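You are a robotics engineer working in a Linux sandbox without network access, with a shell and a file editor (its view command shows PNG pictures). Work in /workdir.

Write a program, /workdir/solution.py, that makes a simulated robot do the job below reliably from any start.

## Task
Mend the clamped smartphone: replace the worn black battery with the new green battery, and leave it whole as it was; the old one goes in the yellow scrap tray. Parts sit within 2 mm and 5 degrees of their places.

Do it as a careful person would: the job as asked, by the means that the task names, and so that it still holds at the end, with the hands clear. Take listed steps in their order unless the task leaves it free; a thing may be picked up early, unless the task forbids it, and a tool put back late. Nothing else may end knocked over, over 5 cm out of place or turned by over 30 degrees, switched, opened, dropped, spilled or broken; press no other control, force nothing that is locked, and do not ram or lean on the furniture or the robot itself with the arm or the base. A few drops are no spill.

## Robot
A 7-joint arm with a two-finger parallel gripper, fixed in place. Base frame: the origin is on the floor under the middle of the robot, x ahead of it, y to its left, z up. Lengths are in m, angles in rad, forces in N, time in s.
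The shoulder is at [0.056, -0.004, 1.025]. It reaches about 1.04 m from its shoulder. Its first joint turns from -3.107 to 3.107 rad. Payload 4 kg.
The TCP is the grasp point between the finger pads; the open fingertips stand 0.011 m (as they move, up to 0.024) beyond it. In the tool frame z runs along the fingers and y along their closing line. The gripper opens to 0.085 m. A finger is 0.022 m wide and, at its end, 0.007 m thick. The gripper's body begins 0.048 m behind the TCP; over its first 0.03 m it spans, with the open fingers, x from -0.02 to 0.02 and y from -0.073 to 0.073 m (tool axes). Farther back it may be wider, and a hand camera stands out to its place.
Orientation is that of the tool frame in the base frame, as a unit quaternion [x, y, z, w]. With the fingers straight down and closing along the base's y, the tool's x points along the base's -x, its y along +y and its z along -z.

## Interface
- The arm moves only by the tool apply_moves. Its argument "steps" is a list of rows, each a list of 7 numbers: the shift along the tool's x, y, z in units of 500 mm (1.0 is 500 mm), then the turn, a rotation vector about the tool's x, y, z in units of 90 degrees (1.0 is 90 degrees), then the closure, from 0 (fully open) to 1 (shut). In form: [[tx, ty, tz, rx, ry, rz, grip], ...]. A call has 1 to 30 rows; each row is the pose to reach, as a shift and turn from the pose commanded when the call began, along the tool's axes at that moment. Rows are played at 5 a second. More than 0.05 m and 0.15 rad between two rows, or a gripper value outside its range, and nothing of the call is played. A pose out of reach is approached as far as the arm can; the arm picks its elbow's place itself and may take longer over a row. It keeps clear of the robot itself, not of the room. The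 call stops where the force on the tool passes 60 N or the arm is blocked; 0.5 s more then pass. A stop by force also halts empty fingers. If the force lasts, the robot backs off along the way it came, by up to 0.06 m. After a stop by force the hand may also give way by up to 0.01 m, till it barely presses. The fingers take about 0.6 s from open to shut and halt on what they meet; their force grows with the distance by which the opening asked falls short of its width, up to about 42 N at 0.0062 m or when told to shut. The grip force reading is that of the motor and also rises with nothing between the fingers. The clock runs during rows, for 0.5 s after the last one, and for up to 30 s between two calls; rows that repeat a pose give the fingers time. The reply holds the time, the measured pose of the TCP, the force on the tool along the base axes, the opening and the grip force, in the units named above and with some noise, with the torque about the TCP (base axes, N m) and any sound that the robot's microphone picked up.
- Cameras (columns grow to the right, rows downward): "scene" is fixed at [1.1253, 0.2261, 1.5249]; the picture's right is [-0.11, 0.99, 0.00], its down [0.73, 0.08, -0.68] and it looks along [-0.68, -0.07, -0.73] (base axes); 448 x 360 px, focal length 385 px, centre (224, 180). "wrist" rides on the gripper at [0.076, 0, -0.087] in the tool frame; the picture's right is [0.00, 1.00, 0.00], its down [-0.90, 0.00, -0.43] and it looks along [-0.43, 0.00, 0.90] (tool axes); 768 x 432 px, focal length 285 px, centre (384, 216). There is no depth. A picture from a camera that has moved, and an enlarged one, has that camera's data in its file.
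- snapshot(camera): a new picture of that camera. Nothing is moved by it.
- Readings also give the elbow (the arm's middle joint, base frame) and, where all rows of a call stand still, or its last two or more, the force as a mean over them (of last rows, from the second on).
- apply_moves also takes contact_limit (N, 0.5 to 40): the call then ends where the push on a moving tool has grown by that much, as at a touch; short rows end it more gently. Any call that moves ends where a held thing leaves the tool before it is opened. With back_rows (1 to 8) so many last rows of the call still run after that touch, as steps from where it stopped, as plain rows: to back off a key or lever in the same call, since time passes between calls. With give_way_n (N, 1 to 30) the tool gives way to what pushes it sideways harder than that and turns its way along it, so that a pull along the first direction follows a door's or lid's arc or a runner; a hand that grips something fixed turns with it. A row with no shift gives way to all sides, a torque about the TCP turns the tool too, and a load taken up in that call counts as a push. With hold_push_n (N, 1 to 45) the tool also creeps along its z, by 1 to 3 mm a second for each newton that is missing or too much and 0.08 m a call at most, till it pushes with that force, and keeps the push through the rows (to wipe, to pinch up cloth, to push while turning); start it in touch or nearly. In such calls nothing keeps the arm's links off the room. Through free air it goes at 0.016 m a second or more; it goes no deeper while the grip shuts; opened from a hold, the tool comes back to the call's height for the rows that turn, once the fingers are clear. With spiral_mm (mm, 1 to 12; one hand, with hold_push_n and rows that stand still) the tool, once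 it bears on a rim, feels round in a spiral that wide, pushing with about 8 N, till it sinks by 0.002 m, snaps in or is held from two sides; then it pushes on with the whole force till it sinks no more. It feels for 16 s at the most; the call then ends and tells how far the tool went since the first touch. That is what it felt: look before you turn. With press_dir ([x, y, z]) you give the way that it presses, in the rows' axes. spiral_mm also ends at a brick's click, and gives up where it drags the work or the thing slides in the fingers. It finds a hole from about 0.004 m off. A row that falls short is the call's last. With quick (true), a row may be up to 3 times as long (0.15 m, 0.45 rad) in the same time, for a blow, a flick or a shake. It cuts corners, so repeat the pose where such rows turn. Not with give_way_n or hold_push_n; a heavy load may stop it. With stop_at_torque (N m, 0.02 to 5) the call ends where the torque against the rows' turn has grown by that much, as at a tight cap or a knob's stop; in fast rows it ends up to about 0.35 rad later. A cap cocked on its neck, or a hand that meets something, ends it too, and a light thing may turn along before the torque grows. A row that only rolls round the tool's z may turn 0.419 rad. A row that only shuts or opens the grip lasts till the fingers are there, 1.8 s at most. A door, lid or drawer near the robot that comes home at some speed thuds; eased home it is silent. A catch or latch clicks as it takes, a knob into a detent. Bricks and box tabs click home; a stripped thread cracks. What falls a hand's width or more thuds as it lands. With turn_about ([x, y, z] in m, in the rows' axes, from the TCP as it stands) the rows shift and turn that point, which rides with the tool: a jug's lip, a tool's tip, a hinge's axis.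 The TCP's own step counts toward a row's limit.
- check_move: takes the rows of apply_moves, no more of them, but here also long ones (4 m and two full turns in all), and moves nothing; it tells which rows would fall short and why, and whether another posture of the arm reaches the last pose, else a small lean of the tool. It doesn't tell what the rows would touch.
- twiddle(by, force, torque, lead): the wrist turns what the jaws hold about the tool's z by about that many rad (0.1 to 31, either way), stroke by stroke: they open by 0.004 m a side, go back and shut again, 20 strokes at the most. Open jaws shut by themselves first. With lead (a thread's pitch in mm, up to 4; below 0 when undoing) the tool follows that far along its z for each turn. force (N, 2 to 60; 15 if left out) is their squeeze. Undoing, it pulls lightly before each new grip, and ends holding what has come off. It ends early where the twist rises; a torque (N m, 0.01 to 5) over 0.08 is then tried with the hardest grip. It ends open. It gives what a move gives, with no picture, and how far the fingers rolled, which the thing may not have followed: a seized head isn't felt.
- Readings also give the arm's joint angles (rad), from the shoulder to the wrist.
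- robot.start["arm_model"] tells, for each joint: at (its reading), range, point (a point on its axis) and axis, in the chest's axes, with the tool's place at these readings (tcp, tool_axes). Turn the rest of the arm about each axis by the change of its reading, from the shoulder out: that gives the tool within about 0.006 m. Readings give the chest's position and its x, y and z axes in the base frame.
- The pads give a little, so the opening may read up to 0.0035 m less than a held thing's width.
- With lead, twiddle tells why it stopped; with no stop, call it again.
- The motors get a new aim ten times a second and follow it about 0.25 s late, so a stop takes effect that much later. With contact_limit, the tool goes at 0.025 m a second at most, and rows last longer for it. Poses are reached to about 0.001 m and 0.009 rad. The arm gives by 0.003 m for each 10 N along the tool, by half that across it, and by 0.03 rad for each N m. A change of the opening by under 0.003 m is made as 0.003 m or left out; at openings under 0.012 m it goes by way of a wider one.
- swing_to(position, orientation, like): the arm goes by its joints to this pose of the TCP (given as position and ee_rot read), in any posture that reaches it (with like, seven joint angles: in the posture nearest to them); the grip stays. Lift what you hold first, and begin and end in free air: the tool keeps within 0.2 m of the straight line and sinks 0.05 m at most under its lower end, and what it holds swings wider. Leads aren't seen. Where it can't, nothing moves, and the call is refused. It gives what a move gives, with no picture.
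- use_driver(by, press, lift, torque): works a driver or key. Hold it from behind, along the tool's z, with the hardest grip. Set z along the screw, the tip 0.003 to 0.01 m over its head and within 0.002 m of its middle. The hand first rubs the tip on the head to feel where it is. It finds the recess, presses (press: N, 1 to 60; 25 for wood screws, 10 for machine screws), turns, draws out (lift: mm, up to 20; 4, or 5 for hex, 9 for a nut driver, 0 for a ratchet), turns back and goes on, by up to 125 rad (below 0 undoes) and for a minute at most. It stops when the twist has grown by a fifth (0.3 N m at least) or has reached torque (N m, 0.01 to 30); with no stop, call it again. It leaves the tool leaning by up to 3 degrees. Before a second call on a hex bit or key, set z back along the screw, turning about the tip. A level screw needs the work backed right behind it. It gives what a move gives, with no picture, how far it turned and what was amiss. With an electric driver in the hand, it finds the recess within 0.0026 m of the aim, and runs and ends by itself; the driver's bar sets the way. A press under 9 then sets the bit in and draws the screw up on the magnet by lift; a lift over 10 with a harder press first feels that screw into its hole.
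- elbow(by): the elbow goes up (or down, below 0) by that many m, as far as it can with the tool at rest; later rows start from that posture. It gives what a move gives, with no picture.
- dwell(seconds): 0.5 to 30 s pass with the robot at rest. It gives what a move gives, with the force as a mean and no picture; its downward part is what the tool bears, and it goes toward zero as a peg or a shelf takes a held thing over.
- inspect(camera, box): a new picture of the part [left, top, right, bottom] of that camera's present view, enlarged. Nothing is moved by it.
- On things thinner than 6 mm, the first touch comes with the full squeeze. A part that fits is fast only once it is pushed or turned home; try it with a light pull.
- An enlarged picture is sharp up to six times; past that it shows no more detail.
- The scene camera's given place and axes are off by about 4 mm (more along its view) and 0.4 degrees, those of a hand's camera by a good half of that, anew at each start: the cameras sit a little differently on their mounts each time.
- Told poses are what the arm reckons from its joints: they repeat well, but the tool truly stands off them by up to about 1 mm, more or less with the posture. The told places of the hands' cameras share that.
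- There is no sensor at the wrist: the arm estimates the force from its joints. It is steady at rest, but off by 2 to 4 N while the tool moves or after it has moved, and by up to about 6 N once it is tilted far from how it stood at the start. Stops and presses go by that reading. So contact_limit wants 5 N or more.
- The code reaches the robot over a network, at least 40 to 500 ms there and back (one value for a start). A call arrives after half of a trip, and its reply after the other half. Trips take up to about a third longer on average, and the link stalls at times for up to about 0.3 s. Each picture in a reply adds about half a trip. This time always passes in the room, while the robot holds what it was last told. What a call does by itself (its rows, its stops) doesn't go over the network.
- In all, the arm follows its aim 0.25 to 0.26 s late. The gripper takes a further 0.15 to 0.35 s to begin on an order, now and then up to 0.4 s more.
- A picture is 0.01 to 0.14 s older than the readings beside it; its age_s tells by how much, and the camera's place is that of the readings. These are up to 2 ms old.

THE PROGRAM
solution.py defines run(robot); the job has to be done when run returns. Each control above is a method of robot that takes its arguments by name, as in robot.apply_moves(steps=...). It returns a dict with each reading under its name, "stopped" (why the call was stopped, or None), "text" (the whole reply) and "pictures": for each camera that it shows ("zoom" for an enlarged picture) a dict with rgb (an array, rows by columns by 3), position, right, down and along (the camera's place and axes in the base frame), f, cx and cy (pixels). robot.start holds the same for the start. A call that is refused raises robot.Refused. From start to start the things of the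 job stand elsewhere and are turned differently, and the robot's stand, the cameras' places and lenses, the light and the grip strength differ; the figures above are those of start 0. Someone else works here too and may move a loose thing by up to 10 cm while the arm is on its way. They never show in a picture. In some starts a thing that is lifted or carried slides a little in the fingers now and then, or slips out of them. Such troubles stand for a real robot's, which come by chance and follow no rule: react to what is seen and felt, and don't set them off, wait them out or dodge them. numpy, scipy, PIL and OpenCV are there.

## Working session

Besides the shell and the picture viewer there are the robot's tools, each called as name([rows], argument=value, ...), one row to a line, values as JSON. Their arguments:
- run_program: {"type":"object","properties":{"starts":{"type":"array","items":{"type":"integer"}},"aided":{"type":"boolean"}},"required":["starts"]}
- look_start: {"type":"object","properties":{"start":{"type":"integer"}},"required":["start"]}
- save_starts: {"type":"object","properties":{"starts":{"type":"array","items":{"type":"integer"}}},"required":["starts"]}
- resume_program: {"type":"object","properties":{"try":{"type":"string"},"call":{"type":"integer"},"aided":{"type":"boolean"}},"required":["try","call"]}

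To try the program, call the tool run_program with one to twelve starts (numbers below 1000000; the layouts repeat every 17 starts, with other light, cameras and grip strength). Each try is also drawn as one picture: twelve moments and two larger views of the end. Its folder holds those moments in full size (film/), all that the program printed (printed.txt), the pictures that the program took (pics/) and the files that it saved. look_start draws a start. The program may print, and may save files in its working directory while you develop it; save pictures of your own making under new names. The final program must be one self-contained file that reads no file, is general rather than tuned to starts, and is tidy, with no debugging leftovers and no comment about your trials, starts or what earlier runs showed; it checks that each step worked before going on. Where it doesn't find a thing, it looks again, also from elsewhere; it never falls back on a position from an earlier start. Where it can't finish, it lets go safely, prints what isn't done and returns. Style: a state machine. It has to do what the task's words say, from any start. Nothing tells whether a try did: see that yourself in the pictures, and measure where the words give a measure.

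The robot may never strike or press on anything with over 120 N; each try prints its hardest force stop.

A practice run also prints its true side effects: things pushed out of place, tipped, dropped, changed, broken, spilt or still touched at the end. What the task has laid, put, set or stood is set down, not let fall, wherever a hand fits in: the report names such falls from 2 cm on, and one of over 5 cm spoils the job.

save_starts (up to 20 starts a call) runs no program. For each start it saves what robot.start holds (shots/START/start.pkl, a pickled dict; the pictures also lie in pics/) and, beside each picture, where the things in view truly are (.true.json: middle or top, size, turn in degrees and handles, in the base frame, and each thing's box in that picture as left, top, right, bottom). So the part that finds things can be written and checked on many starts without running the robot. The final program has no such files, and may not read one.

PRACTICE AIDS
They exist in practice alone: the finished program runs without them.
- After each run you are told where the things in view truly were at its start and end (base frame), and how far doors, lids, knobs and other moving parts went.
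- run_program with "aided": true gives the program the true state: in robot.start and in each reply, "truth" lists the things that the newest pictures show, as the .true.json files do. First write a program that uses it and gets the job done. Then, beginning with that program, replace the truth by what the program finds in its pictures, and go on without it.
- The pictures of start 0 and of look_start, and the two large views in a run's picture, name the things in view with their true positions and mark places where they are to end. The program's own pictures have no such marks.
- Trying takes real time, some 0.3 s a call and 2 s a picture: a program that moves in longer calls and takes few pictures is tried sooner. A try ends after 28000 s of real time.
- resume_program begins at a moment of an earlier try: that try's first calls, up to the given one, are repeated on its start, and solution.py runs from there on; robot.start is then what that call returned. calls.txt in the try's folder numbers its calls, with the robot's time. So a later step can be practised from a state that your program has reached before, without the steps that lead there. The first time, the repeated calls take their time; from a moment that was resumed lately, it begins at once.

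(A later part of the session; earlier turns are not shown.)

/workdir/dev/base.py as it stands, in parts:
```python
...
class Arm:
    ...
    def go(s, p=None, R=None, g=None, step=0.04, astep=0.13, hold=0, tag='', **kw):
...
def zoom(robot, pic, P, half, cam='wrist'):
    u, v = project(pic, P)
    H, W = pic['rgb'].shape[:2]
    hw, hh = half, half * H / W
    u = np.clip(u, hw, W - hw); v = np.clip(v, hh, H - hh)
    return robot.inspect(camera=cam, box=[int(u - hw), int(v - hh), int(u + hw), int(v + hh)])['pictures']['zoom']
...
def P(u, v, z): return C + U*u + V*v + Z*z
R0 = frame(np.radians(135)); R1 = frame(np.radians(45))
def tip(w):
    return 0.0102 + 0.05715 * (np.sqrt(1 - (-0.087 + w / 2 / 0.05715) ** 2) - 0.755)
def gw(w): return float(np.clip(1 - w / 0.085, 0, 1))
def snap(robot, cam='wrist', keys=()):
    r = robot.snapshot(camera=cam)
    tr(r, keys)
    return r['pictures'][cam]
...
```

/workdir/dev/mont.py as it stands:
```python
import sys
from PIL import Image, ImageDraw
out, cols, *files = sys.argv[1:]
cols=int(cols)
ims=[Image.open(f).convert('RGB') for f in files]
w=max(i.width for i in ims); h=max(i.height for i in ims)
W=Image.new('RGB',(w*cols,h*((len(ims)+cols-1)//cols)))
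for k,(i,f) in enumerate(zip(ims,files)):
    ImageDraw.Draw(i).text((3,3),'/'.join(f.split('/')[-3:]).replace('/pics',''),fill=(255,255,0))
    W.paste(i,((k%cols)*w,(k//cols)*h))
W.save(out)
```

run_program(starts=[0], aided=true)

```text
start 0: the program ran to its end; ended at 131 s after 117 calls; force stops 0; side effects: none; picture: runs/008_start0/film.png
truly, at the start (base frame, m): new green battery middle [0.533, 0.32, 0.771], turned -47.0 degrees; phone back cover middle [0.421, 0.407, 0.797], turned -45.0 degrees; yellow scrap tray top [0.594, 0.211, 0.766], turned -45.0 degrees; scrap tray middle [0.594, 0.211, 0.772], turned -45.0 degrees; phone leaflet middle [0.767, 0.063, 0.829], turned -45.0 degrees
truly, at the end (base frame, m): new green battery middle [0.533, 0.32, 0.771], turned -47.0 degrees; battery connector middle [0.406, 0.421, 0.792], turned -45.0 degrees; charging coil plate middle [0.211, 0.567, 0.77], turned -135.0 degrees; phone back cover middle [0.286, 0.526, 0.773], turned -135.0 degrees; worn black battery middle [0.497, 0.248, 0.771], turned -45.0 degrees; yellow scrap tray top [0.594, 0.211, 0.766], turned -45.0 degrees; white phone middle [0.421, 0.647, 0.764], turned 45.0 degrees; scrap tray middle [0.594, 0.211, 0.772], turned -45.0 degrees; tester charge key middle [0.657, 0.571, 0.786], slid to -0.0 (shut 0.0, open 0.001); battery tester switch middle [0.684, 0.542, 0.786], turned to -14.0 degrees (shut -14.0, open 14.0); charger lead middle [0.431, 0.762, 0.762]; battery tester middle [0.718, 0.654, 0.799], turned -45.0 degrees; tester contact lid middle [0.729, 0.665, 0.834], turned to -0.0 degrees (shut 0.0, open 105.0)
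truly, parts that move: tester charge key slides from 0 (shut) to 1 (open) mm: -0 at the start, -0 to -0 on the way, -0 at the end; battery tester switch turns from -14 (shut) to 14 (open) degrees: -14 at the start, -14 to -14 on the way, -14 at the end; tester contact lid turns from 0 (shut) to 105 (open) degrees: -0 at the start, -0 to -0 on the way, -0 at the end; UV lamp drawer slides from 0 (shut) to 165 (open) mm: 0 at the start, 0 to 0 on the way, 0 at the end
 exact [([0.2, 0.1, -0.5], 4), ([0.1, -0.1, 0.0], 3)]
lower 83.0 [-120.1, 0.1, 794.0] err [-0.3, 0.0, 0.5] F [0.1, -2.1, 0.6] w 0.0 gf 33.4
set 85.2 [-119.6, -0.5, 786.1] err [0.0, 0.0, 0.0] F [0.8, -2.0, 1.8] w 0.0 gf 33.8 stopped in row 8: the force on the tool changed by as much a
open 86.6 [-120.7, 0.3, 785.5] err [-1.1, 0.8, -0.6] F [0.1, -0.7, 0.4] w 0.0339 gf 0.1
up 87.6 [-120.0, 0.9, 839.5] err [-0.0, 0.9, -0.5] F [0.5, -0.4, -1.8] w 0.0339 gf 0.2
    TRUE battery connector [-2.06e+01 -2.00e-01  7.91e+02] 0.0 0 [0.789, 0.793]
    TRUE worn black battery [1.69e+01 5.00e-01 7.88e+02] 0.0 0 [0.786, 0.791]
    TRUE battery connector [-2.06e+01 -2.00e-01  7.91e+02] 0.0 0 [0.789, 0.793]
    TRUE worn black battery [1.69e+01 5.00e-01 7.88e+02] 0.0 0 [0.786, 0.791]
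  exact [([0.5, -1.4, 1.1], 4), ([-0.2, 0.2, 0.1], 4), ([-0.1, 0.3, 0.2], 3), ([-0.2, 0.2, 0.1], 3), ([1.0, -0.3, -0.6], 3)]
near 101.5 [16.0, 0.3, 815.2] err [-1.0, 1.1, -0.9] F [-0.7, -1.6, 0.2] w 0.0541 gf 0.1
down 103.2 [16.4, 0.6, 806.9] err [-0.6, 1.4, -1.2] F [-0.3, -0.1, 0.1] w 0.0541 gf 0.1
shut 104.9 [16.4, 0.4, 808.2] err [-0.6, 1.1, 0.1] F [0.1, -0.2, 1.8] w 0.0442 gf 41.9
pull 107.6 [17.2, -0.1, 823.1] err [0.1, 0.7, -1.0] F [0.1, 0.1, -1.4] w 0.0442 gf 42.1 heard: pop
up 108.4 [17.0, 1.5, 833.8] err [0.0, 1.5, -1.2] F [0.8, 0.1, -1.9] w 0.0442 gf 41.6
  exact [([-0.2, -1.8, 1.3], 2), ([0.1, 0.4, 0.5], 2), ([0.1, 0.1, -0.7], 2), ([0.2, 0.3, 0.6], 2), ([-0.5, -0.8, -0.4], 2)]
lower 115.5 [165.5, -58.2, 799.4] err [0.3, 1.7, -1.3] F [-0.1, -1.0, -1.4] w 0.0442 gf 42.2
set 117.7 [165.5, -58.6, 790.9] err [0.0, 0.0, 0.0] F [0.2, -0.8, -0.5] w 0.0442 gf 42.1 stopped in row 8: the force on the tool changed by as much a
open 118.9 [165.5, -58.6, 790.9] err [0.0, 0.0, 0.0] F [0.1, -0.5, -0.7] w 0.0538 gf 0.1
up 119.9 [164.4, -59.1, 839.9] err [-0.6, -0.1, -0.1] F [-1.6, -1.2, -1.7] w 0.0538 gf 0.0
    TRUE battery connector [-2.06e+01 -2.00e-01  7.92e+02] 0.0 0 [0.79, 0.794]
    TRUE worn black battery [166.1 -58.2 771. ] 0.0 0 [0.769, 0.774]
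    TRUE battery connector [-2.06e+01 -2.00e-01  7.92e+02] 0.0 0 [0.79, 0.794]
    TRUE worn black battery [166.1 -58.2 771. ] 0.0 0 [0.769, 0.774]
hi 130.7 [-1.0, -1.0, 859.1] err [-1.0, -1.0, -0.9] F [0.7, -0.7, -2.3] w 0.0675 gf 0.0
    TRUE battery connector [-2.06e+01 -2.00e-01  7.92e+02] 0.0 0 [0.79, 0.794]
    TRUE phone back cover [-179.7  -10.8  773. ] -90.0 0 [0.762, 0.783]
    TRUE worn black battery [166.1 -58.2 771. ] 0.0 0 [0.769, 0.774]
```

```bash
cd /workdir; R=$(ls -d runs/* | tail -1); echo $R; cat $R/printed.txt; tail -2 $R/calls.txt;  python3 dev/mont.py pics/m.png 2 $R/pics/*zoom.png
```

```text
runs/008_start0
hi 3.2 [-0.3, -0.2, 899.3] err [-0.3, -0.2, -0.7] F [0.1, -0.6, -1.0] w 0.0851 gf 0.1
  exact [([-0.0, 0.2, 0.1], 7), ([-0.6, -0.2, -0.2], 4), ([0.2, 0.4, 0.8], 4), ([-0.3, -0.8, -0.8], 7), ([0.4, 0.6, 0.8], 11)]
near 8.4 [-0.4, -0.6, 825.9] err [0.3, -0.3, -0.7] F [0.1, -1.5, 0.1] w 0.0464 gf 0.1
down 10.0 [-0.1, -0.5, 818.1] err [0.6, -0.1, -0.5] F [0.4, -0.8, 0.8] w 0.0461 gf 0.1
shut 11.8 [-0.2, 0.1, 819.3] err [0.5, 0.4, 0.7] F [1.8, 1.5, 2.4] w 0.0352 gf 41.3
pull 14.5 [-0.2, -0.6, 834.5] err [0.5, -0.3, -0.1] F [0.6, -1.2, -1.1] w 0.0352 gf 41.8 heard: pop
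up 15.3 [0.5, 0.2, 834.6] err [0.5, 0.2, -0.4] F [0.8, -1.0, -0.6] w 0.0352 gf 41.8
  exact [([-0.9, 0.5, 0.0], 2), ([1.0, 0.4, 1.0], 2), ([-0.9, 0.1, -0.1], 7), ([-0.0, -1.0, -0.4], 8), ([0.6, -0.0, 0.2], 2)]
lower 24.8 [-180.6, -10.0, 802.8] err [0.3, 0.1, -0.7] F [-2.5, -0.1, -1.5] w 0.0352 gf 41.2
set 26.8 [-180.2, -10.5, 795.2] err [0.0, 0.0, 0.0] F [-1.8, -0.3, -1.2] w 0.0352 gf 42.1 stopped in row 7: the force on the tool changed by as much a
open 28.0 [-180.2, -10.5, 795.2] err [0.0, 0.0, 0.0] F [-1.9, -0.4, -1.6] w 0.0461 gf 0.1
up 29.0 [-179.6, -10.1, 840.9] err [0.4, -0.1, 0.9] F [-1.3, -0.1, -1.7] w 0.0461 gf 0.1
  exact [([0.5, -0.6, -0.3], 4), ([-1.1, 0.4, -0.5], 5), ([0.3, -0.1, 0.9], 5), ([0.8, -0.3, -0.9], 5), ([-0.4, 0.2, 0.2], 5)]
near 37.4 [29.4, -0.2, 815.2] err [-0.1, 0.4, 0.8] F [-0.5, -2.3, -2.5] w 0.0659 gf 0.0
down 39.0 [29.5, 0.1, 806.9] err [0.0, 0.6, 0.5] F [-0.4, -1.0, -2.0] w 0.0659 gf 0.1
shut 40.8 [29.4, 0.1, 807.2] err [-0.1, 0.7, 0.8] F [-0.4, -0.9, -1.9] w 0.056 gf 41.6
pull 43.5 [29.5, 0.1, 823.0] err [0.1, 0.7, 0.6] F [0.7, -2.7, -2.2] w 0.056 gf 41.5 heard: pop
up 44.3 [28.7, 0.6, 835.8] err [-0.3, 0.6, 0.8] F [-0.6, -2.0, -2.0] w 0.056 gf 41.4
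  exact [([0.1, 0.2, -1.0], 4), ([0.2, 0.4, 0.3], 2), ([-0.8, -0.4, 0.4], 2), ([0.6, -0.5, 0.4], 7), ([0.0, 0.4, -0.9], 8)]
lower 52.7 [-262.0, -35.4, 793.9] err [-0.1, -0.2, 0.8] F [-0.5, -0.5, -1.7] w 0.056 gf 41.8
set 54.9 [-261.9, -35.9, 785.2] err [0.0, 0.0, 0.0] F [-1.2, -0.9, 0.2] w 0.056 gf 41.5 stopped in row 8: the force on the tool changed by as much a
open 56.0 [-261.9, -35.8, 785.3] err [-0.1, 0.1, 0.1] F [-1.3, -0.6, -0.2] w 0.0666 gf 0.1
up 57.1 [-261.8, -35.4, 840.1] err [0.2, -0.4, 0.1] F [-1.3, -0.5, -1.6] w 0.0666 gf 0.1
    TRUE battery connector [-2.06e+01 -2.00e-01  7.91e+02] 0.0 0 [0.789, 0.793]
    TRUE worn black battery [1.69e+01 5.00e-01 7.88e+02] 0.0 0 [0.786, 0.791]
    TRUE battery connector [-2.06e+01 -2.00e-01  7.91e+02] 0.0 0 [0.789, 0.793]
    TRUE worn black battery [1.69e+01 5.00e-01 7.88e+02] 0.0 0 [0.786, 0.791]
  exact [([0.4, 0.3, 0.6], 5), ([-0.4, -0.1, 0.8], 7), ([-0.6, -0.6, -0.9], 8), ([-0.1, 0.5, 0.6], 6), ([0.2, 0.0, -0.2], 5)]
near 73.7 [-20.8, -0.0, 819.0] err [0.5, -0.1, -0.7] F [-1.0, -2.1, 0.8] w 0.0346 gf 0.2
down 75.7 [-21.1, 0.6, 813.7] err [0.0, 0.0, 0.0] F [-0.1, -3.3, 0.7] w 0.0346 gf 0.2 stopped in row 5: the force on the tool changed by as much a
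off 76.5 [-21.0, 0.5, 813.7] err [0.1, -0.1, -0.5] F [-0.1, -2.8, -0.2] w 0.0346 gf 0.1
shut 77.7 [-21.6, 0.9, 816.5] err [-0.5, 0.4, 2.3] F [-0.9, -2.5, 4.3] w 0.0 gf 31.9
pull 79.2 [-20.3, -0.2, 819.8] err [0.0, 0.0, 0.0] F [-0.8, -3.2, -1.2] w 0.0 gf 33.6 stopped in row 4: the held thing left the tool; the commande
up 80.0 [-20.7, -0.2, 835.1] err [-0.1, -0.2, 0.1] F [-0.8, -2.1, -0.6] w 0.0 gf 33.7
  exact [([0.2, 0.1, -0.5], 4), ([0.1, -0.1, 0.0], 3)]
lower 83.0 [-120.1, 0.1, 794.0] err [-0.3, 0.0, 0.5] F [0.1, -2.1, 0.6] w 0.0 gf 33.4
set 85.2 [-119.6, -0.5, 786.1] err [0.0, 0.0, 0.0] F [0.8, -2.0, 1.8] w 0.0 gf 33.8 stopped in row 8: the force on the tool changed by as much a
open 86.6 [-120.7, 0.3, 785.5] err [-1.1, 0.8, -0.6] F [0.1, -0.7, 0.4] w 0.0339 gf 0.1
up 87.6 [-120.0, 0.9, 839.5] err [-0.0, 0.9, -0.5] F [0.5, -0.4, -1.8] w 0.0339 gf 0.2
    TRUE battery connector [-2.06e+01 -2.00e-01  7.91e+02] 0.0 0 [0.789, 0.793]
    TRUE worn black battery [1.69e+01 5.00e-01 7.88e+02] 0.0 0 [0.786, 0.791]
    TRUE battery connector [-2.06e+01 -2.00e-01  7.91e+02] 0.0 0 [0.789, 0.793]
    TRUE worn black battery [1.69e+01 5.00e-01 7.88e+02] 0.0 0 [0.786, 0.791]
  exact [([0.5, -1.4, 1.1], 4), ([-0.2, 0.2, 0.1], 4), ([-0.1, 0.3, 0.2], 3), ([-0.2, 0.2, 0.1], 3), ([1.0, -0.3, -0.6], 3)]
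near 101.5 [16.0, 0.3, 815.2] err [-1.0, 1.1, -0.9] F [-0.7, -1.6, 0.2] w 0.0541 gf 0.1
down 103.2 [16.4, 0.6, 806.9] err [-0.6, 1.4, -1.2] F [-0.3, -0.1, 0.1] w 0.0541 gf 0.1
shut 104.9 [16.4, 0.4, 808.2] err [-0.6, 1.1, 0.1] F [0.1, -0.2, 1.8] w 0.0442 gf 41.9
pull 107.6 [17.2, -0.1, 823.1] err [0.1, 0.7, -1.0] F [0.1, 0.1, -1.4] w 0.0442 gf 42.1 heard: pop
up 108.4 [17.0, 1.5, 833.8] err [0.0, 1.5, -1.2] F [0.8, 0.1, -1.9] w 0.0442 gf 41.6
  exact [([-0.2, -1.8, 1.3], 2), ([0.1, 0.4, 0.5], 2), ([0.1, 0.1, -0.7], 2), ([0.2, 0.3, 0.6], 2), ([-0.5, -0.8, -0.4], 2)]
lower 115.5 [165.5, -58.2, 799.4] err [0.3, 1.7, -1.3] F [-0.1, -1.0, -1.4] w 0.0442 gf 42.2
set 117.7 [165.5, -58.6, 790.9] err [0.0, 0.0, 0.0] F [0.2, -0.8, -0.5] w 0.0442 gf 42.1 stopped in row 8: the force on the tool changed by as much a
open 118.9 [165.5, -58.6, 790.9] err [0.0, 0.0, 0.0] F [0.1, -0.5, -0.7] w 0.0538 gf 0.1
up 119.9 [164.4, -59.1, 839.9] err [-0.6, -0.1, -0.1] F [-1.6, -1.2, -1.7] w 0.0538 gf 0.0
    TRUE battery connector [-2.06e+01 -2.00e-01  7.92e+02] 0.0 0 [0.79, 0.794]
    TRUE worn black battery [166.1 -58.2 771. ] 0.0 0 [0.769, 0.774]
    TRUE battery connector [-2.06e+01 -2.00e-01  7.92e+02] 0.0 0 [0.79, 0.794]
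    TRUE worn black battery [166.1 -58.2 771. ] 0.0 0 [0.769, 0.774]
hi 130.7 [-1.0, -1.0, 859.1] err [-1.0, -1.0, -0.9] F [0.7, -0.7, -2.3] w 0.0675 gf 0.0
    TRUE battery connector [-2.06e+01 -2.00e-01  7.92e+02] 0.0 0 [0.79, 0.794]
    TRUE phone back cover [-179.7  -10.8  773. ] -90.0 0 [0.762, 0.783]
    TRUE worn black battery [166.1 -58.2 771. ] 0.0 0 [0.769, 0.774]
116 130.7 s apply_moves
117 130.8 s snapshot
```

View /workdir/pics/m.png

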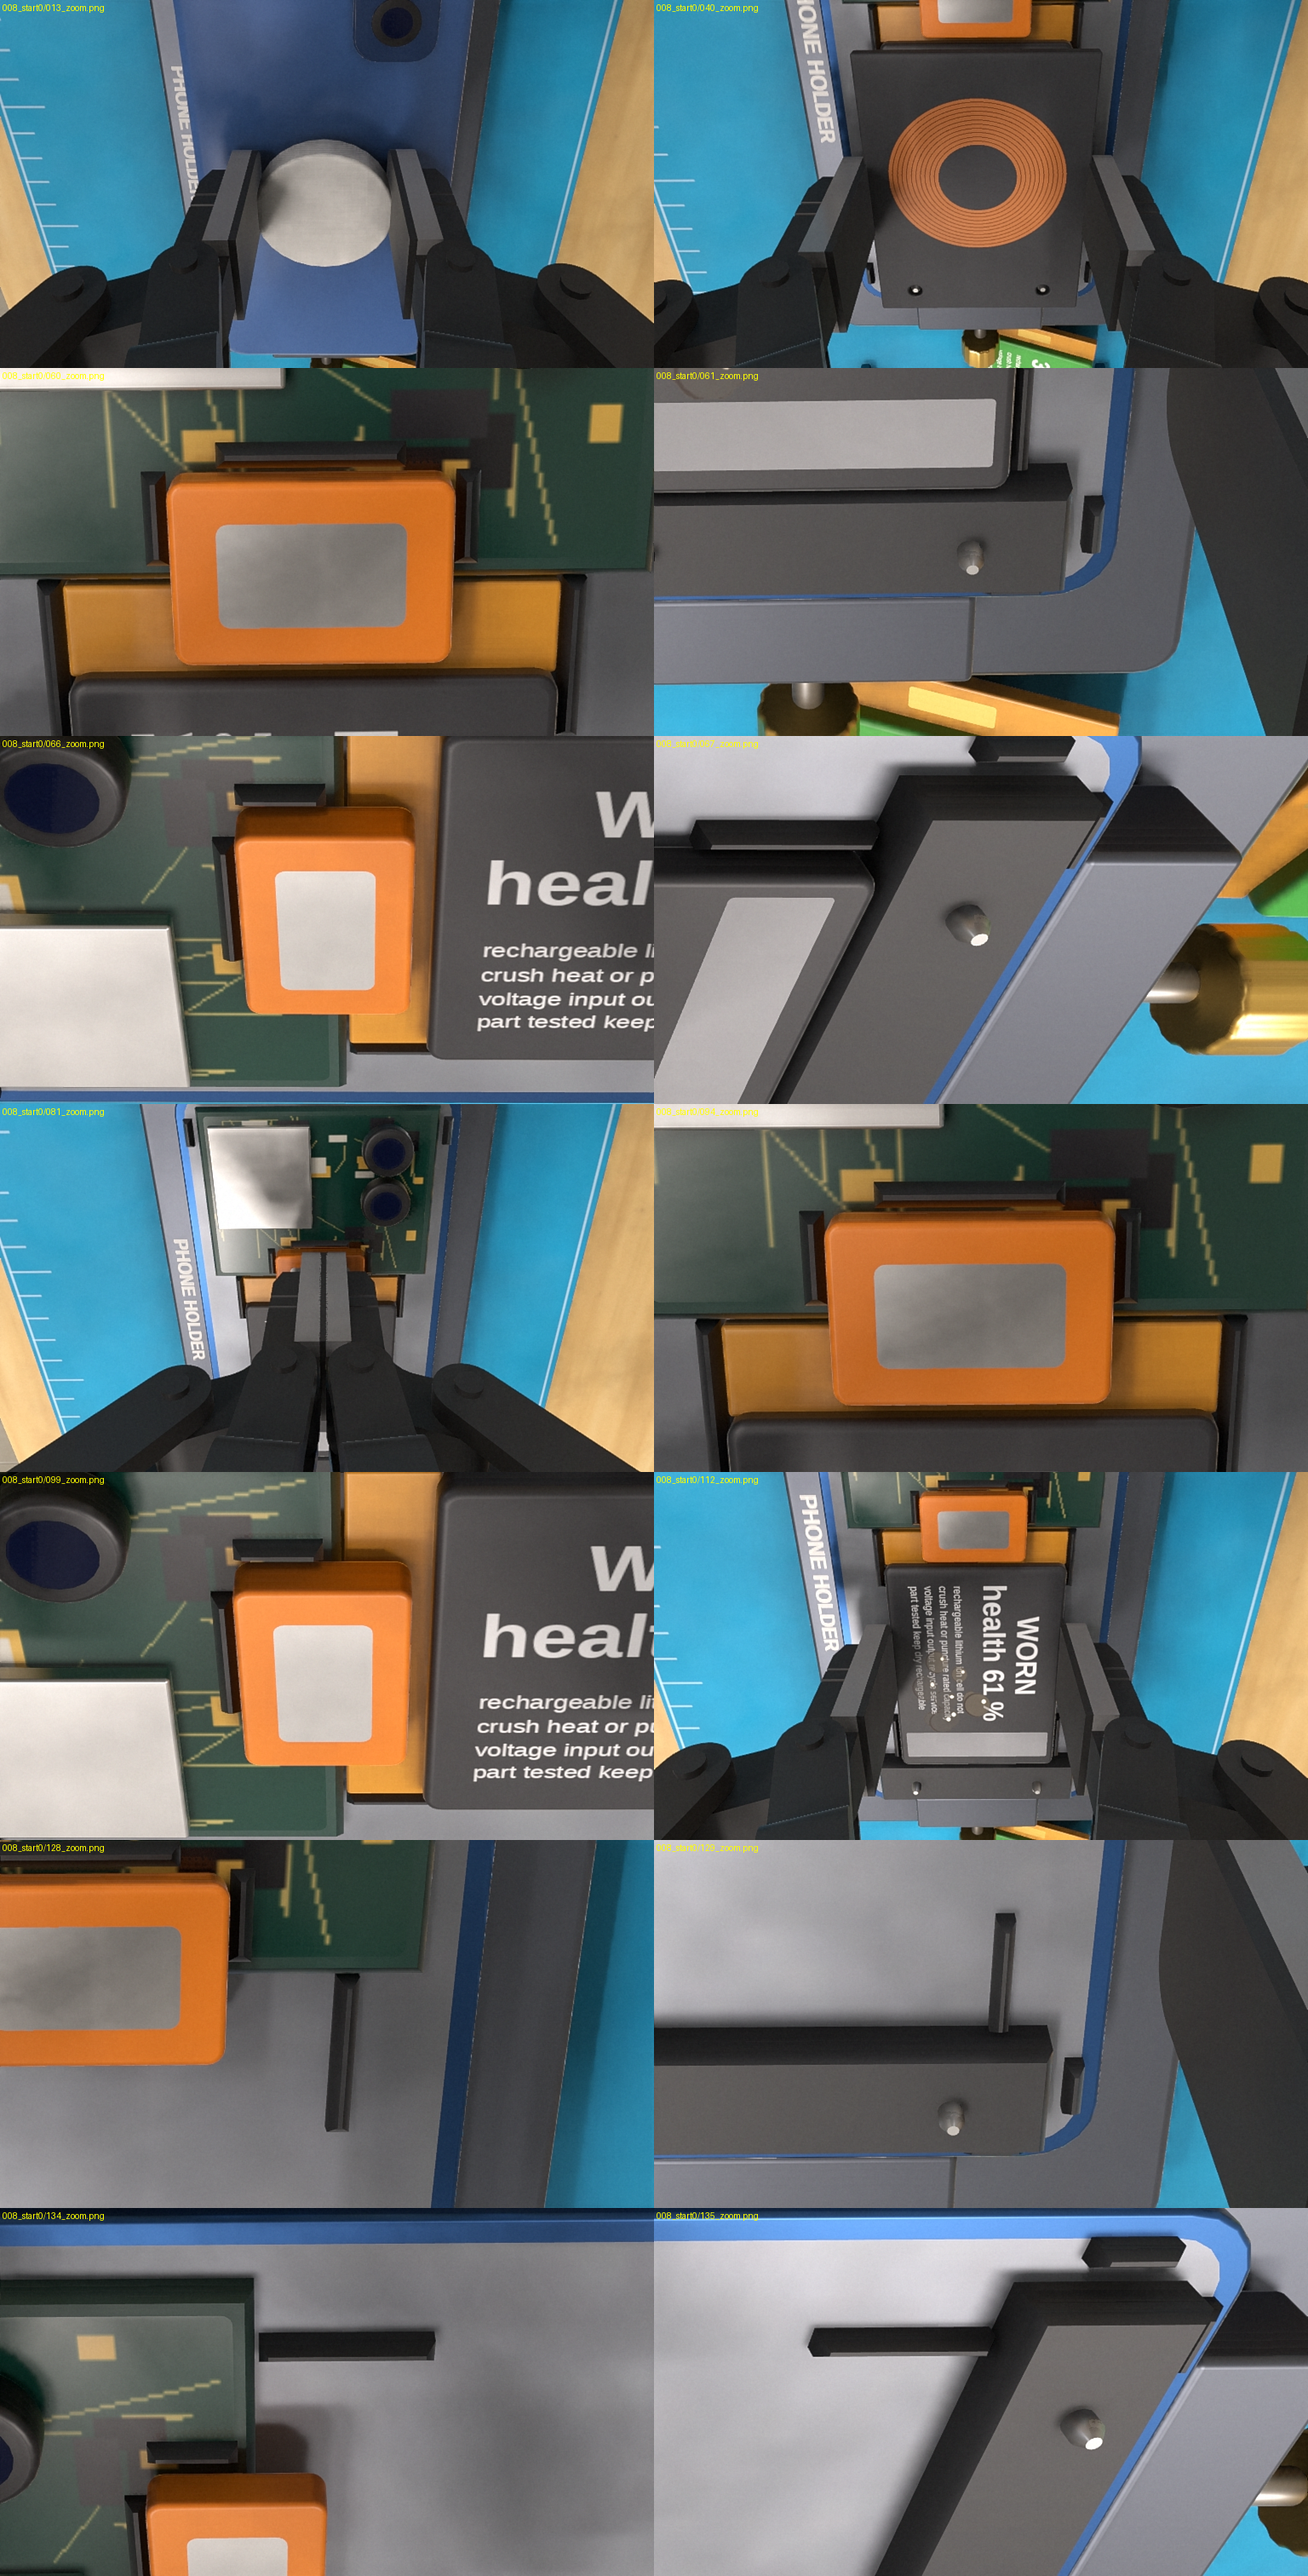

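```bash
cd /workdir; cat > dev/e2.py <<'EOF'
def run(robot):
    a = Arm(robot)
    p0 = P(-0.15,0,0.83)
    a.go(p0, R0, tag='hi')
    def log(t):
        e = a.pos - a.p; w = Rot.from_matrix(a.rot @ a.R.T).as_rotvec()
        print(t, 'cmd', np.round(np.array([(a.p-p0)@U,(a.p-p0)@V,(a.p-p0)[2]])*1000,1), 'err', np.round(np.array([e@U,e@V,e[2]])*1000,1), 'rot', np.round(np.array([w@U,w@V,w[2]])*1000), a.last['joint angles'], a.last['contact_force'])
    for k in range(3): a.go(tag=None); log('still')
    for k in range(6): a.go(a.p+U*0.0003, tag=None); log('u+.3')
    for k in range(6): a.go(a.p-U*0.0003, tag=None); log('u-.3')
    for k in range(4): a.go(a.p+V*0.001, tag=None); log('v+1')
    for k in range(4): a.go(a.p-V*0.001, tag=None); log('v-1')
    for k in range(4): a.go(a.p-Z*0.003, tag=None); log('z-3')
    for k in range(4): a.go(a.p+Z*0.003, tag=None); log('z+3')
    for k in range(4): a.go(a.p-Z*0.003, contact_limit=8, tag=None); log('z-3c')
    for k in range(4): a.go(a.p+Z*0.003, step=0.0005, hold=2, tag=None); log('z+3 slow')
    for k in range(4): a.go(a.p+U*0.0005, contact_limit=8, tag=None); log('u+.5c')
    for k in range(3):
        a.go(p0+Z*0.03, tag=None); log('up'); a.go(p0, tag=None); log('back')
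    for w in (0.085,0.07,0.056,0.044,0.034,0.024,0.0):
        a.go(P(-0.15,0,0.762+tip(w)+0.006), g=gw(w), hold=2, tag=None)
        a.go(a.p-Z*0.012, step=0.002, contact_limit=6, tag='touch %.4f'%tip(w))
        a.go(a.p-Z*0.002, hold=2, tag='  more')
        a.go(a.p+Z*0.02, tag=None)
EOF
cat dev/base.py dev/e2.py > solution.py; sed -n 44,60p runs/008_start0/calls.txt
```

```text
44 54.9 s apply_moves
45 56.0 s apply_moves
46 57.1 s apply_moves
47 60.2 s apply_moves
48 61.0 s apply_moves
49 61.1 s snapshot
50 61.2 s inspect
51 61.4 s inspect
52 64.4 s apply_moves
53 65.2 s apply_moves
54 65.3 s snapshot
55 65.5 s inspect
56 65.6 s inspect
57 68.7 s apply_moves
58 69.7 s apply_moves
59 70.5 s apply_moves
60 71.3 s apply_moves
```

run_program(starts=[0])

```text
start 0: the program ran to its end; ended at 87 s after 78 calls; force stops 0; side effects: none; picture: runs/009_start0/film.png
truly, at the start (base frame, m): new green battery middle [0.533, 0.32, 0.771], turned -47.0 degrees; phone back cover middle [0.421, 0.407, 0.797], turned -45.0 degrees; yellow scrap tray top [0.594, 0.211, 0.766], turned -45.0 degrees; scrap tray middle [0.594, 0.211, 0.772], turned -45.0 degrees; phone leaflet middle [0.767, 0.063, 0.829], turned -45.0 degrees
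truly, at the end (base frame, m): new green battery middle [0.533, 0.32, 0.771], turned -47.0 degrees; phone back cover middle [0.421, 0.407, 0.797], turned -45.0 degrees; yellow scrap tray top [0.594, 0.211, 0.766], turned -45.0 degrees; white phone middle [0.421, 0.647, 0.764], turned 45.0 degrees; charger lead middle [0.431, 0.762, 0.762]; battery tester switch middle [0.684, 0.542, 0.786], turned to -14.0 degrees (shut -14.0, open 14.0); scrap tray middle [0.594, 0.211, 0.772], turned -45.0 degrees; battery tester middle [0.718, 0.654, 0.799], turned -45.0 degrees; tester contact lid middle [0.729, 0.665, 0.834], turned to -0.0 degrees (shut 0.0, open 105.0)
truly, parts that move: tester charge key slides from 0 (shut) to 1 (open) mm: -0 at the start, -0 to -0 on the way, -0 at the end; battery tester switch turns from -14 (shut) to 14 (open) degrees: -14 at the start, -14 to -14 on the way, -14 at the end; tester contact lid turns from 0 (shut) to 105 (open) degrees: -0 at the start, -0 to -0 on the way, -0 at the end
.846] [-1.8, -0.6, -0.9]
up cmd [ 0.  0. 30.] err [-0.  -0.4 -0.1] rot [-2. -1. -3.] [0.777, 0.895, -0.681, 1.272, 0.564, 1.164, 0.862] [-0.6, 0.2, 1.0]
back cmd [0. 0. 0.] err [ 0.7  0.1 -0.3] rot [-4. -2. -3.] [0.782, 0.934, -0.66, 1.302, 0.585, 1.103, 0.846] [-2.2, -1.4, -0.7]
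up cmd [ 0.  0. 30.] err [ 0.3  0.3 -0.1] rot [-2. -1. -3.] [0.777, 0.895, -0.677, 1.271, 0.56, 1.164, 0.866] [-0.9, -1.1, -0.1]
back cmd [0. 0. 0.] err [ 0.1  0.6 -0.5] rot [-4. -2. -0.] [0.784, 0.932, -0.656, 1.3, 0.581, 1.103, 0.85] [-0.7, -1.5, -0.9]
up cmd [ 0.  0. 30.] err [ 0.2  0.4 -0.2] rot [-2. -1. -3.] [0.78, 0.895, -0.672, 1.269, 0.557, 1.164, 0.869] [-1.0, -1.7, -0.8]
back cmd [0. 0. 0.] err [-0.5 -0.  -0.4] rot [-4. -2. -2.] [0.787, 0.93, -0.653, 1.3, 0.578, 1.101, 0.852] [-2.0, -0.4, -0.5]
touch 0.0102 53.3 [-149.6, 0.1, 772.7] err [0.0, 0.0, 0.0] F [0.2, -1.6, 0.7] w 0.0851 gf 0.3 stopped in row 7: the force on the tool changed by as much a
  more 54.5 [-149.6, 0.3, 772.5] err [0.0, 0.3, 1.8] F [0.1, -1.6, 3.0] w 0.0858 gf 1.2
touch 0.0157 58.6 [-149.7, -0.2, 777.9] err [0.0, 0.0, 0.0] F [-2.1, -2.2, 0.8] w 0.0701 gf 0.1 stopped in row 7: the force on the tool changed by as much a
  more 59.8 [-149.6, 0.2, 777.7] err [0.1, 0.4, 1.8] F [-2.0, -2.8, 3.4] w 0.0704 gf 0.6
touch 0.0194 63.6 [-150.4, 0.2, 781.7] err [0.0, 0.0, 0.0] F [-1.3, -2.0, 1.5] w 0.056 gf 0.1 stopped in row 6: the force on the tool changed by as much a
  more 64.8 [-150.5, 0.7, 781.6] err [-0.1, 0.5, 1.9] F [-1.2, -2.2, 4.1] w 0.0563 gf 0.1
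touch 0.0216 69.0 [-149.8, 0.4, 783.6] err [0.0, 0.0, 0.0] F [1.5, -3.3, -1.5] w 0.0445 gf 0.1 stopped in row 7: the force on the tool changed by as much a
  more 70.2 [-149.7, 0.5, 783.6] err [0.1, 0.1, 2.0] F [2.1, -4.2, 1.3] w 0.0442 gf 0.2
touch 0.0229 74.2 [-150.0, -0.6, 785.0] err [0.0, 0.0, 0.0] F [-0.5, -2.2, 0.9] w 0.0339 gf 0.0 stopped in row 7: the force on the tool changed by as much a
  more 75.4 [-150.0, -0.6, 785.0] err [0.0, 0.0, 2.0] F [-0.1, -3.1, 3.7] w 0.0339 gf 0.1
touch 0.0238 79.4 [-149.7, -0.1, 785.8] err [0.0, 0.0, 0.0] F [1.3, -3.0, 0.3] w 0.024 gf 0.1 stopped in row 7: the force on the tool changed by as much a
  more 80.6 [-149.9, 0.1, 785.7] err [-0.2, 0.2, 1.9] F [1.6, -3.5, 3.1] w 0.0243 gf 0.9
touch 0.0240 84.6 [-150.4, 0.3, 785.7] err [0.0, 0.0, 0.0] F [0.1, -1.9, 1.7] w 0.0 gf 31.9 stopped in row 7: the force on the tool changed by as much a
  more 85.8 [-150.6, 0.5, 785.7] err [-0.1, 0.1, 2.0] F [0.4, -2.5, 4.6] w 0.0 gf 31.9
```

```bash
cd /workdir; R=$(ls -d runs/* | tail -1); echo $R; head -75 $R/printed.txt | cut -c1-170
```

```text
runs/009_start0
hi 3.6 [-150.0, 0.1, 828.9] err [-0.0, 0.1, -1.1] F [1.2, -1.1, -0.9] w 0.0851 gf 0.1
still cmd [0. 0. 0.] err [ 0.6 -0.2 -0.1] rot [-4. -2. -3.] [0.787, 0.929, -0.648, 1.302, 0.572, 1.1, 0.853] [0.5, -0.7, -0.9]
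still cmd [0. 0. 0.] err [ 0.6 -0.2 -0.1] rot [-4. -2. -3.] [0.787, 0.929, -0.648, 1.302, 0.572, 1.1, 0.853] [0.6, -0.8, -1.0]
still cmd [0. 0. 0.] err [ 0.6 -0.2 -0.2] rot [-4. -2. -3.] [0.787, 0.929, -0.648, 1.302, 0.572, 1.1, 0.855] [0.7, -0.8, -1.0]
u+.3 cmd [0.3 0.  0. ] err [ 0.3 -0.2 -0.1] rot [-4. -2. -3.] [0.787, 0.929, -0.648, 1.302, 0.572, 1.1, 0.853] [0.6, -0.7, -1.1]
u+.3 cmd [ 0.6 -0.   0. ] err [-0.  -0.2 -0.1] rot [-4. -2. -3.] [0.787, 0.929, -0.648, 1.302, 0.572, 1.1, 0.855] [0.6, -0.6, -1.0]
u+.3 cmd [ 0.9 -0.   0. ] err [-0.3 -0.2 -0.1] rot [-4. -2. -3.] [0.787, 0.929, -0.648, 1.302, 0.572, 1.1, 0.855] [0.7, -0.8, -1.0]
u+.3 cmd [ 1.2 -0.   0. ] err [ 0.6 -0.  -0.3] rot [-4. -2. -3.] [0.784, 0.929, -0.648, 1.304, 0.572, 1.1, 0.857] [0.0, -0.4, -0.8]
u+.3 cmd [ 1.5 -0.   0. ] err [ 0.2  0.1 -0.2] rot [-4. -2. -3.] [0.784, 0.929, -0.648, 1.304, 0.572, 1.1, 0.857] [0.1, -0.5, -0.8]
u+.3 cmd [ 1.8 -0.   0. ] err [-0.1  0.1 -0.2] rot [-4. -2. -3.] [0.784, 0.929, -0.648, 1.304, 0.572, 1.1, 0.857] [0.0, -0.4, -0.7]
u-.3 cmd [ 1.5 -0.   0. ] err [ 0.2  0.1 -0.2] rot [-4. -2. -3.] [0.784, 0.929, -0.648, 1.304, 0.572, 1.1, 0.857] [0.1, -0.5, -0.8]
u-.3 cmd [ 1.2 -0.   0. ] err [ 0.5  0.1 -0.2] rot [-4. -2. -3.] [0.784, 0.929, -0.648, 1.304, 0.572, 1.1, 0.857] [0.1, -0.5, -0.9]
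u-.3 cmd [ 0.9 -0.   0. ] err [ 0.8  0.1 -0.2] rot [-4. -2. -3.] [0.784, 0.929, -0.648, 1.304, 0.572, 1.1, 0.857] [0.1, -0.5, -0.8]
u-.3 cmd [ 0.6 -0.   0. ] err [ 1.1  0.1 -0.2] rot [-4. -2. -3.] [0.784, 0.929, -0.648, 1.304, 0.572, 1.1, 0.857] [0.1, -0.4, -0.9]
u-.3 cmd [0.3 0.  0. ] err [ 0.  -0.2 -0.3] rot [-4. -2. -3.] [0.787, 0.929, -0.648, 1.302, 0.572, 1.1, 0.853] [0.5, -0.7, -0.8]
u-.3 cmd [0. 0. 0.] err [ 0.4 -0.2 -0.4] rot [-4. -2. -3.] [0.787, 0.929, -0.648, 1.302, 0.572, 1.1, 0.853] [0.6, -0.7, -0.8]
v+1 cmd [0. 1. 0.] err [-0.  -0.1 -0.6] rot [-3.  1. -3.] [0.787, 0.932, -0.648, 1.297, 0.572, 1.101, 0.855] [-0.4, -0.5, -0.9]
v+1 cmd [0. 2. 0.] err [ 0.1 -0.5 -1. ] rot [-6. -2. -3.] [0.789, 0.934, -0.648, 1.293, 0.572, 1.103, 0.857] [0.3, -0.8, -1.0]
v+1 cmd [0. 3. 0.] err [-0.1 -0.2 -0.7] rot [-4. -2. -3.] [0.789, 0.935, -0.648, 1.288, 0.572, 1.107, 0.859] [-0.6, -0.1, -0.5]
v+1 cmd [0. 4. 0.] err [ 0.8 -0.3 -0.6] rot [-4. -2. -3.] [0.789, 0.935, -0.646, 1.286, 0.572, 1.107, 0.86] [-0.3, 0.1, -1.0]
v-1 cmd [0. 3. 0.] err [ 0.1  0.1 -0.9] rot [-4. -2. -3.] [0.789, 0.935, -0.646, 1.29, 0.572, 1.105, 0.859] [-0.1, -0.2, -0.7]
v-1 cmd [0. 2. 0.] err [ 0.9  0.5 -0.5] rot [-4. -2. -3.] [0.787, 0.934, -0.646, 1.293, 0.572, 1.103, 0.859] [-0.4, -0.2, -0.7]
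v-1 cmd [0. 1. 0.] err [ 0.6  0.1 -0.5] rot [-4. -2. -3.] [0.787, 0.93, -0.648, 1.299, 0.572, 1.1, 0.857] [-0.6, -0.5, -0.7]
v-1 cmd [0. 0. 0.] err [ 0.3 -0.3 -0.4] rot [-4. -2. -3.] [0.787, 0.929, -0.648, 1.304, 0.572, 1.098, 0.853] [-0.3, 0.4, -0.9]
z-3 cmd [ 0.  0. -3.] err [ 0.4 -0.2 -0.5] rot [-4. -2. -3.] [0.787, 0.934, -0.644, 1.306, 0.574, 1.093, 0.853] [-0.7, 0.2, -0.7]
z-3 cmd [ 0.  0. -6.] err [ 0.4 -0.2 -0.9] rot [-4. -2. -3.] [0.789, 0.937, -0.642, 1.307, 0.578, 1.087, 0.852] [-0.8, 0.4, 0.0]
z-3 cmd [ 0.  0. -9.] err [ 0.3  0.1 -0.9] rot [-4. -2. -3.] [0.791, 0.941, -0.641, 1.309, 0.579, 1.08, 0.85] [-0.9, 0.1, -1.0]
z-3 cmd [  0.   0. -12.] err [ 0.2 -0.  -0.7] rot [-4. -2. -3.] [0.791, 0.944, -0.639, 1.311, 0.581, 1.075, 0.848] [-0.9, 0.7, -0.6]
z+3 cmd [ 0.  0. -9.] err [ 0.1  0.1 -0.3] rot [-4. -2. -3.] [0.791, 0.941, -0.641, 1.309, 0.578, 1.08, 0.85] [-1.4, 0.6, -0.3]
z+3 cmd [ 0.  0. -6.] err [-0.   0.5  0. ] rot [-2. -1. -3.] [0.789, 0.937, -0.642, 1.306, 0.576, 1.087, 0.852] [-1.7, 0.5, -0.2]
z+3 cmd [ 0.  0. -3.] err [ 0.1  0.4 -0.1] rot [-2. -1. -3.] [0.789, 0.932, -0.644, 1.304, 0.572, 1.093, 0.853] [-0.8, 0.0, -1.1]
z+3 cmd [0. 0. 0.] err [-0.1  0.3  0.3] rot [-3.  1. -3.] [0.789, 0.929, -0.646, 1.302, 0.571, 1.1, 0.855] [-0.9, 0.4, -0.9]
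z-3c cmd [ 0.  0. -3.] err [ 0.1  0.1 -0.7] rot [-4. -2. -3.] [0.789, 0.934, -0.642, 1.304, 0.572, 1.093, 0.853] [-0.7, 0.6, -0.7]
z-3c cmd [ 0.  0. -6.] err [ 0.4 -0.1 -1.1] rot [-4. -2. -3.] [0.791, 0.937, -0.641, 1.307, 0.576, 1.086, 0.852] [-1.0, 0.8, -1.1]
z-3c cmd [ 0.  0. -9.] err [ 0.5  0.1 -1.2] rot [-4. -2. -3.] [0.791, 0.941, -0.639, 1.309, 0.578, 1.08, 0.85] [-1.4, -0.1, -1.5]
z-3c cmd [  0.   0. -12.] err [ 0.5  0.3 -0.4] rot [-4. -2. -3.] [0.791, 0.944, -0.637, 1.311, 0.579, 1.075, 0.848] [-1.5, 0.1, -0.9]
z+3 slow cmd [ 0.  0. -9.] err [ 0.5 -0.  -0.1] rot [-4. -2. -3.] [0.791, 0.939, -0.639, 1.309, 0.578, 1.08, 0.85] [-1.2, 0.0, -1.3]
z+3 slow cmd [ 0.  0. -6.] err [ 0.3 -0.  -1. ] rot [-4. -2. -3.] [0.782, 0.942, -0.66, 1.306, 0.593, 1.093, 0.841] [-1.9, 0.6, -0.9]
z+3 slow cmd [ 0.  0. -3.] err [ 0.4  0.2 -0.1] rot [-4. -2. -3.] [0.78, 0.937, -0.663, 1.304, 0.59, 1.1, 0.843] [-1.6, -0.3, -1.7]
z+3 slow cmd [0. 0. 0.] err [ 0.6 -0.1 -0.1] rot [-4. -2. -3.] [0.78, 0.934, -0.665, 1.3, 0.588, 1.107, 0.845] [-1.5, -0.1, -2.2]
u+.5c cmd [0.5 0.  0. ] err [-0.  -0.  -0.1] rot [-4. -2. -3.] [0.78, 0.934, -0.665, 1.3, 0.588, 1.107, 0.845] [-1.5, -0.2, -2.0]
u+.5c cmd [1. 0. 0.] err [ 0.5  0.2 -0.1] rot [-1. -3. -3.] [0.777, 0.932, -0.665, 1.304, 0.588, 1.103, 0.846] [-1.7, -0.2, -1.2]
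u+.5c cmd [1.5 0.  0. ] err [ 0.3  0.1 -0.6] rot [-4. -2. -3.] [0.777, 0.934, -0.665, 1.304, 0.588, 1.103, 0.846] [-1.7, -0.6, -0.9]
u+.5c cmd [2. 0. 0.] err [-0.2  0.1 -0.5] rot [-4. -2. -3.] [0.777, 0.934, -0.665, 1.304, 0.588, 1.103, 0.846] [-1.8, -0.6, -0.9]
up cmd [ 0.  0. 30.] err [-0.  -0.4 -0.1] rot [-2. -1. -3.] [0.777, 0.895, -0.681, 1.272, 0.564, 1.164, 0.862] [-0.6, 0.2, 1.0]
back cmd [0. 0. 0.] err [ 0.7  0.1 -0.3] rot [-4. -2. -3.] [0.782, 0.934, -0.66, 1.302, 0.585, 1.103, 0.846] [-2.2, -1.4, -0.7]
up cmd [ 0.  0. 30.] err [ 0.3  0.3 -0.1] rot [-2. -1. -3.] [0.777, 0.895, -0.677, 1.271, 0.56, 1.164, 0.866] [-0.9, -1.1, -0.1]
back cmd [0. 0. 0.] err [ 0.1  0.6 -0.5] rot [-4. -2. -0.] [0.784, 0.932, -0.656, 1.3, 0.581, 1.103, 0.85] [-0.7, -1.5, -0.9]
up cmd [ 0.  0. 30.] err [ 0.2  0.4 -0.2] rot [-2. -1. -3.] [0.78, 0.895, -0.672, 1.269, 0.557, 1.164, 0.869] [-1.0, -1.7, -0.8]
back cmd [0. 0. 0.] err [-0.5 -0.  -0.4] rot [-4. -2. -2.] [0.787, 0.93, -0.653, 1.3, 0.578, 1.101, 0.852] [-2.0, -0.4, -0.5]
touch 0.0102 53.3 [-149.6, 0.1, 772.7] err [0.0, 0.0, 0.0] F [0.2, -1.6, 0.7] w 0.0851 gf 0.3 stopped in row 7: the force on the tool changed by as much a
  more 54.5 [-149.6, 0.3, 772.5] err [0.0, 0.3, 1.8] F [0.1, -1.6, 3.0] w 0.0858 gf 1.2
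touch 0.0157 58.6 [-149.7, -0.2, 777.9] err [0.0, 0.0, 0.0] F [-2.1, -2.2, 0.8] w 0.0701 gf 0.1 stopped in row 7: the force on the tool changed by as much a
  more 59.8 [-149.6, 0.2, 777.7] err [0.1, 0.4, 1.8] F [-2.0, -2.8, 3.4] w 0.0704 gf 0.6
touch 0.0194 63.6 [-150.4, 0.2, 781.7] err [0.0, 0.0, 0.0] F [-1.3, -2.0, 1.5] w 0.056 gf 0.1 stopped in row 6: the force on the tool changed by as much a
  more 64.8 [-150.5, 0.7, 781.6] err [-0.1, 0.5, 1.9] F [-1.2, -2.2, 4.1] w 0.0563 gf 0.1
touch 0.0216 69.0 [-149.8, 0.4, 783.6] err [0.0, 0.0, 0.0] F [1.5, -3.3, -1.5] w 0.0445 gf 0.1 stopped in row 7: the force on the tool changed by as much a
  more 70.2 [-149.7, 0.5, 783.6] err [0.1, 0.1, 2.0] F [2.1, -4.2, 1.3] w 0.0442 gf 0.2
touch 0.0229 74.2 [-150.0, -0.6, 785.0] err [0.0, 0.0, 0.0] F [-0.5, -2.2, 0.9] w 0.0339 gf 0.0 stopped in row 7: the force on the tool changed by as much a
  more 75.4 [-150.0, -0.6, 785.0] err [0.0, 0.0, 2.0] F [-0.1, -3.1, 3.7] w 0.0339 gf 0.1
touch 0.0238 79.4 [-149.7, -0.1, 785.8] err [0.0, 0.0, 0.0] F [1.3, -3.0, 0.3] w 0.024 gf 0.1 stopped in row 7: the force on the tool changed by as much a
  more 80.6 [-149.9, 0.1, 785.7] err [-0.2, 0.2, 1.9] F [1.6, -3.5, 3.1] w 0.0243 gf 0.9
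touch 0.0240 84.6 [-150.4, 0.3, 785.7] err [0.0, 0.0, 0.0] F [0.1, -1.9, 1.7] w 0.0 gf 31.9 stopped in row 7: the force on the tool changed by as much a
  more 85.8 [-150.6, 0.5, 785.7] err [-0.1, 0.1, 2.0] F [0.4, -2.5, 4.6] w 0.0 gf 31.9
```

```bash
cd /workdir; cat > dev/e2.py <<'EOF'
def run(robot):
    a = Arm(robot, 0.2)
    a.go(P(-0.02,0,0.84), R0, g=gw(0.029), tag='hi')
    for u, v in ((-0.006,0),(-0.0206,0),(-0.0235,0),(-0.026,0)):
        a.go(P(u,v,0.82), tag=None)
        a.go(a.p-Z*0.012, step=0.002, contact_limit=5, tag='touch')
        a.go(a.p-Z*0.002, hold=1, tag='  more')
        a.go(a.p+Z*0.008, tag=None)
    a.go(g=gw(0.034), tag=None)
    for u, v in ((-0.0235,0),(-0.026,0)):
        a.go(P(u,v,0.82), tag=None)
        a.go(a.p-Z*0.012, step=0.002, contact_limit=5, tag='touch')
        a.go(a.p-Z*0.002, hold=1, tag='  more')
        a.go(a.p+Z*0.008, tag=None)
    a.go(g=gw(0.028), tag=None)
    a.go(P(-0.0215,0,0.82), tag=None)
    a.go(a.p-Z*0.012, step=0.002, contact_limit=5, tag='touch')
    a.go(a.p-Z*0.002, hold=1, tag='  more')
    pic = snap(robot); zoom(robot, pic, a.pos - Z*0.02, 64)
    a.go(g=gw(0.023), tag='shut')
    pic = snap(robot); zoom(robot, pic, a.pos - Z*0.02, 64)
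    a.go(g=gw(0.017), tag='shut')
    pic = snap(robot); zoom(robot, pic, a.pos - Z*0.02, 64)
    for k in range(5): a.go(a.p+Z*0.003, tag='pull')
    pic = snap(robot, keys=('conn',)); zoom(robot, pic, a.pos - Z*0.02, 64)
EOF
cat dev/base.py dev/e2.py > solution.py
```

```text
(no output)
```

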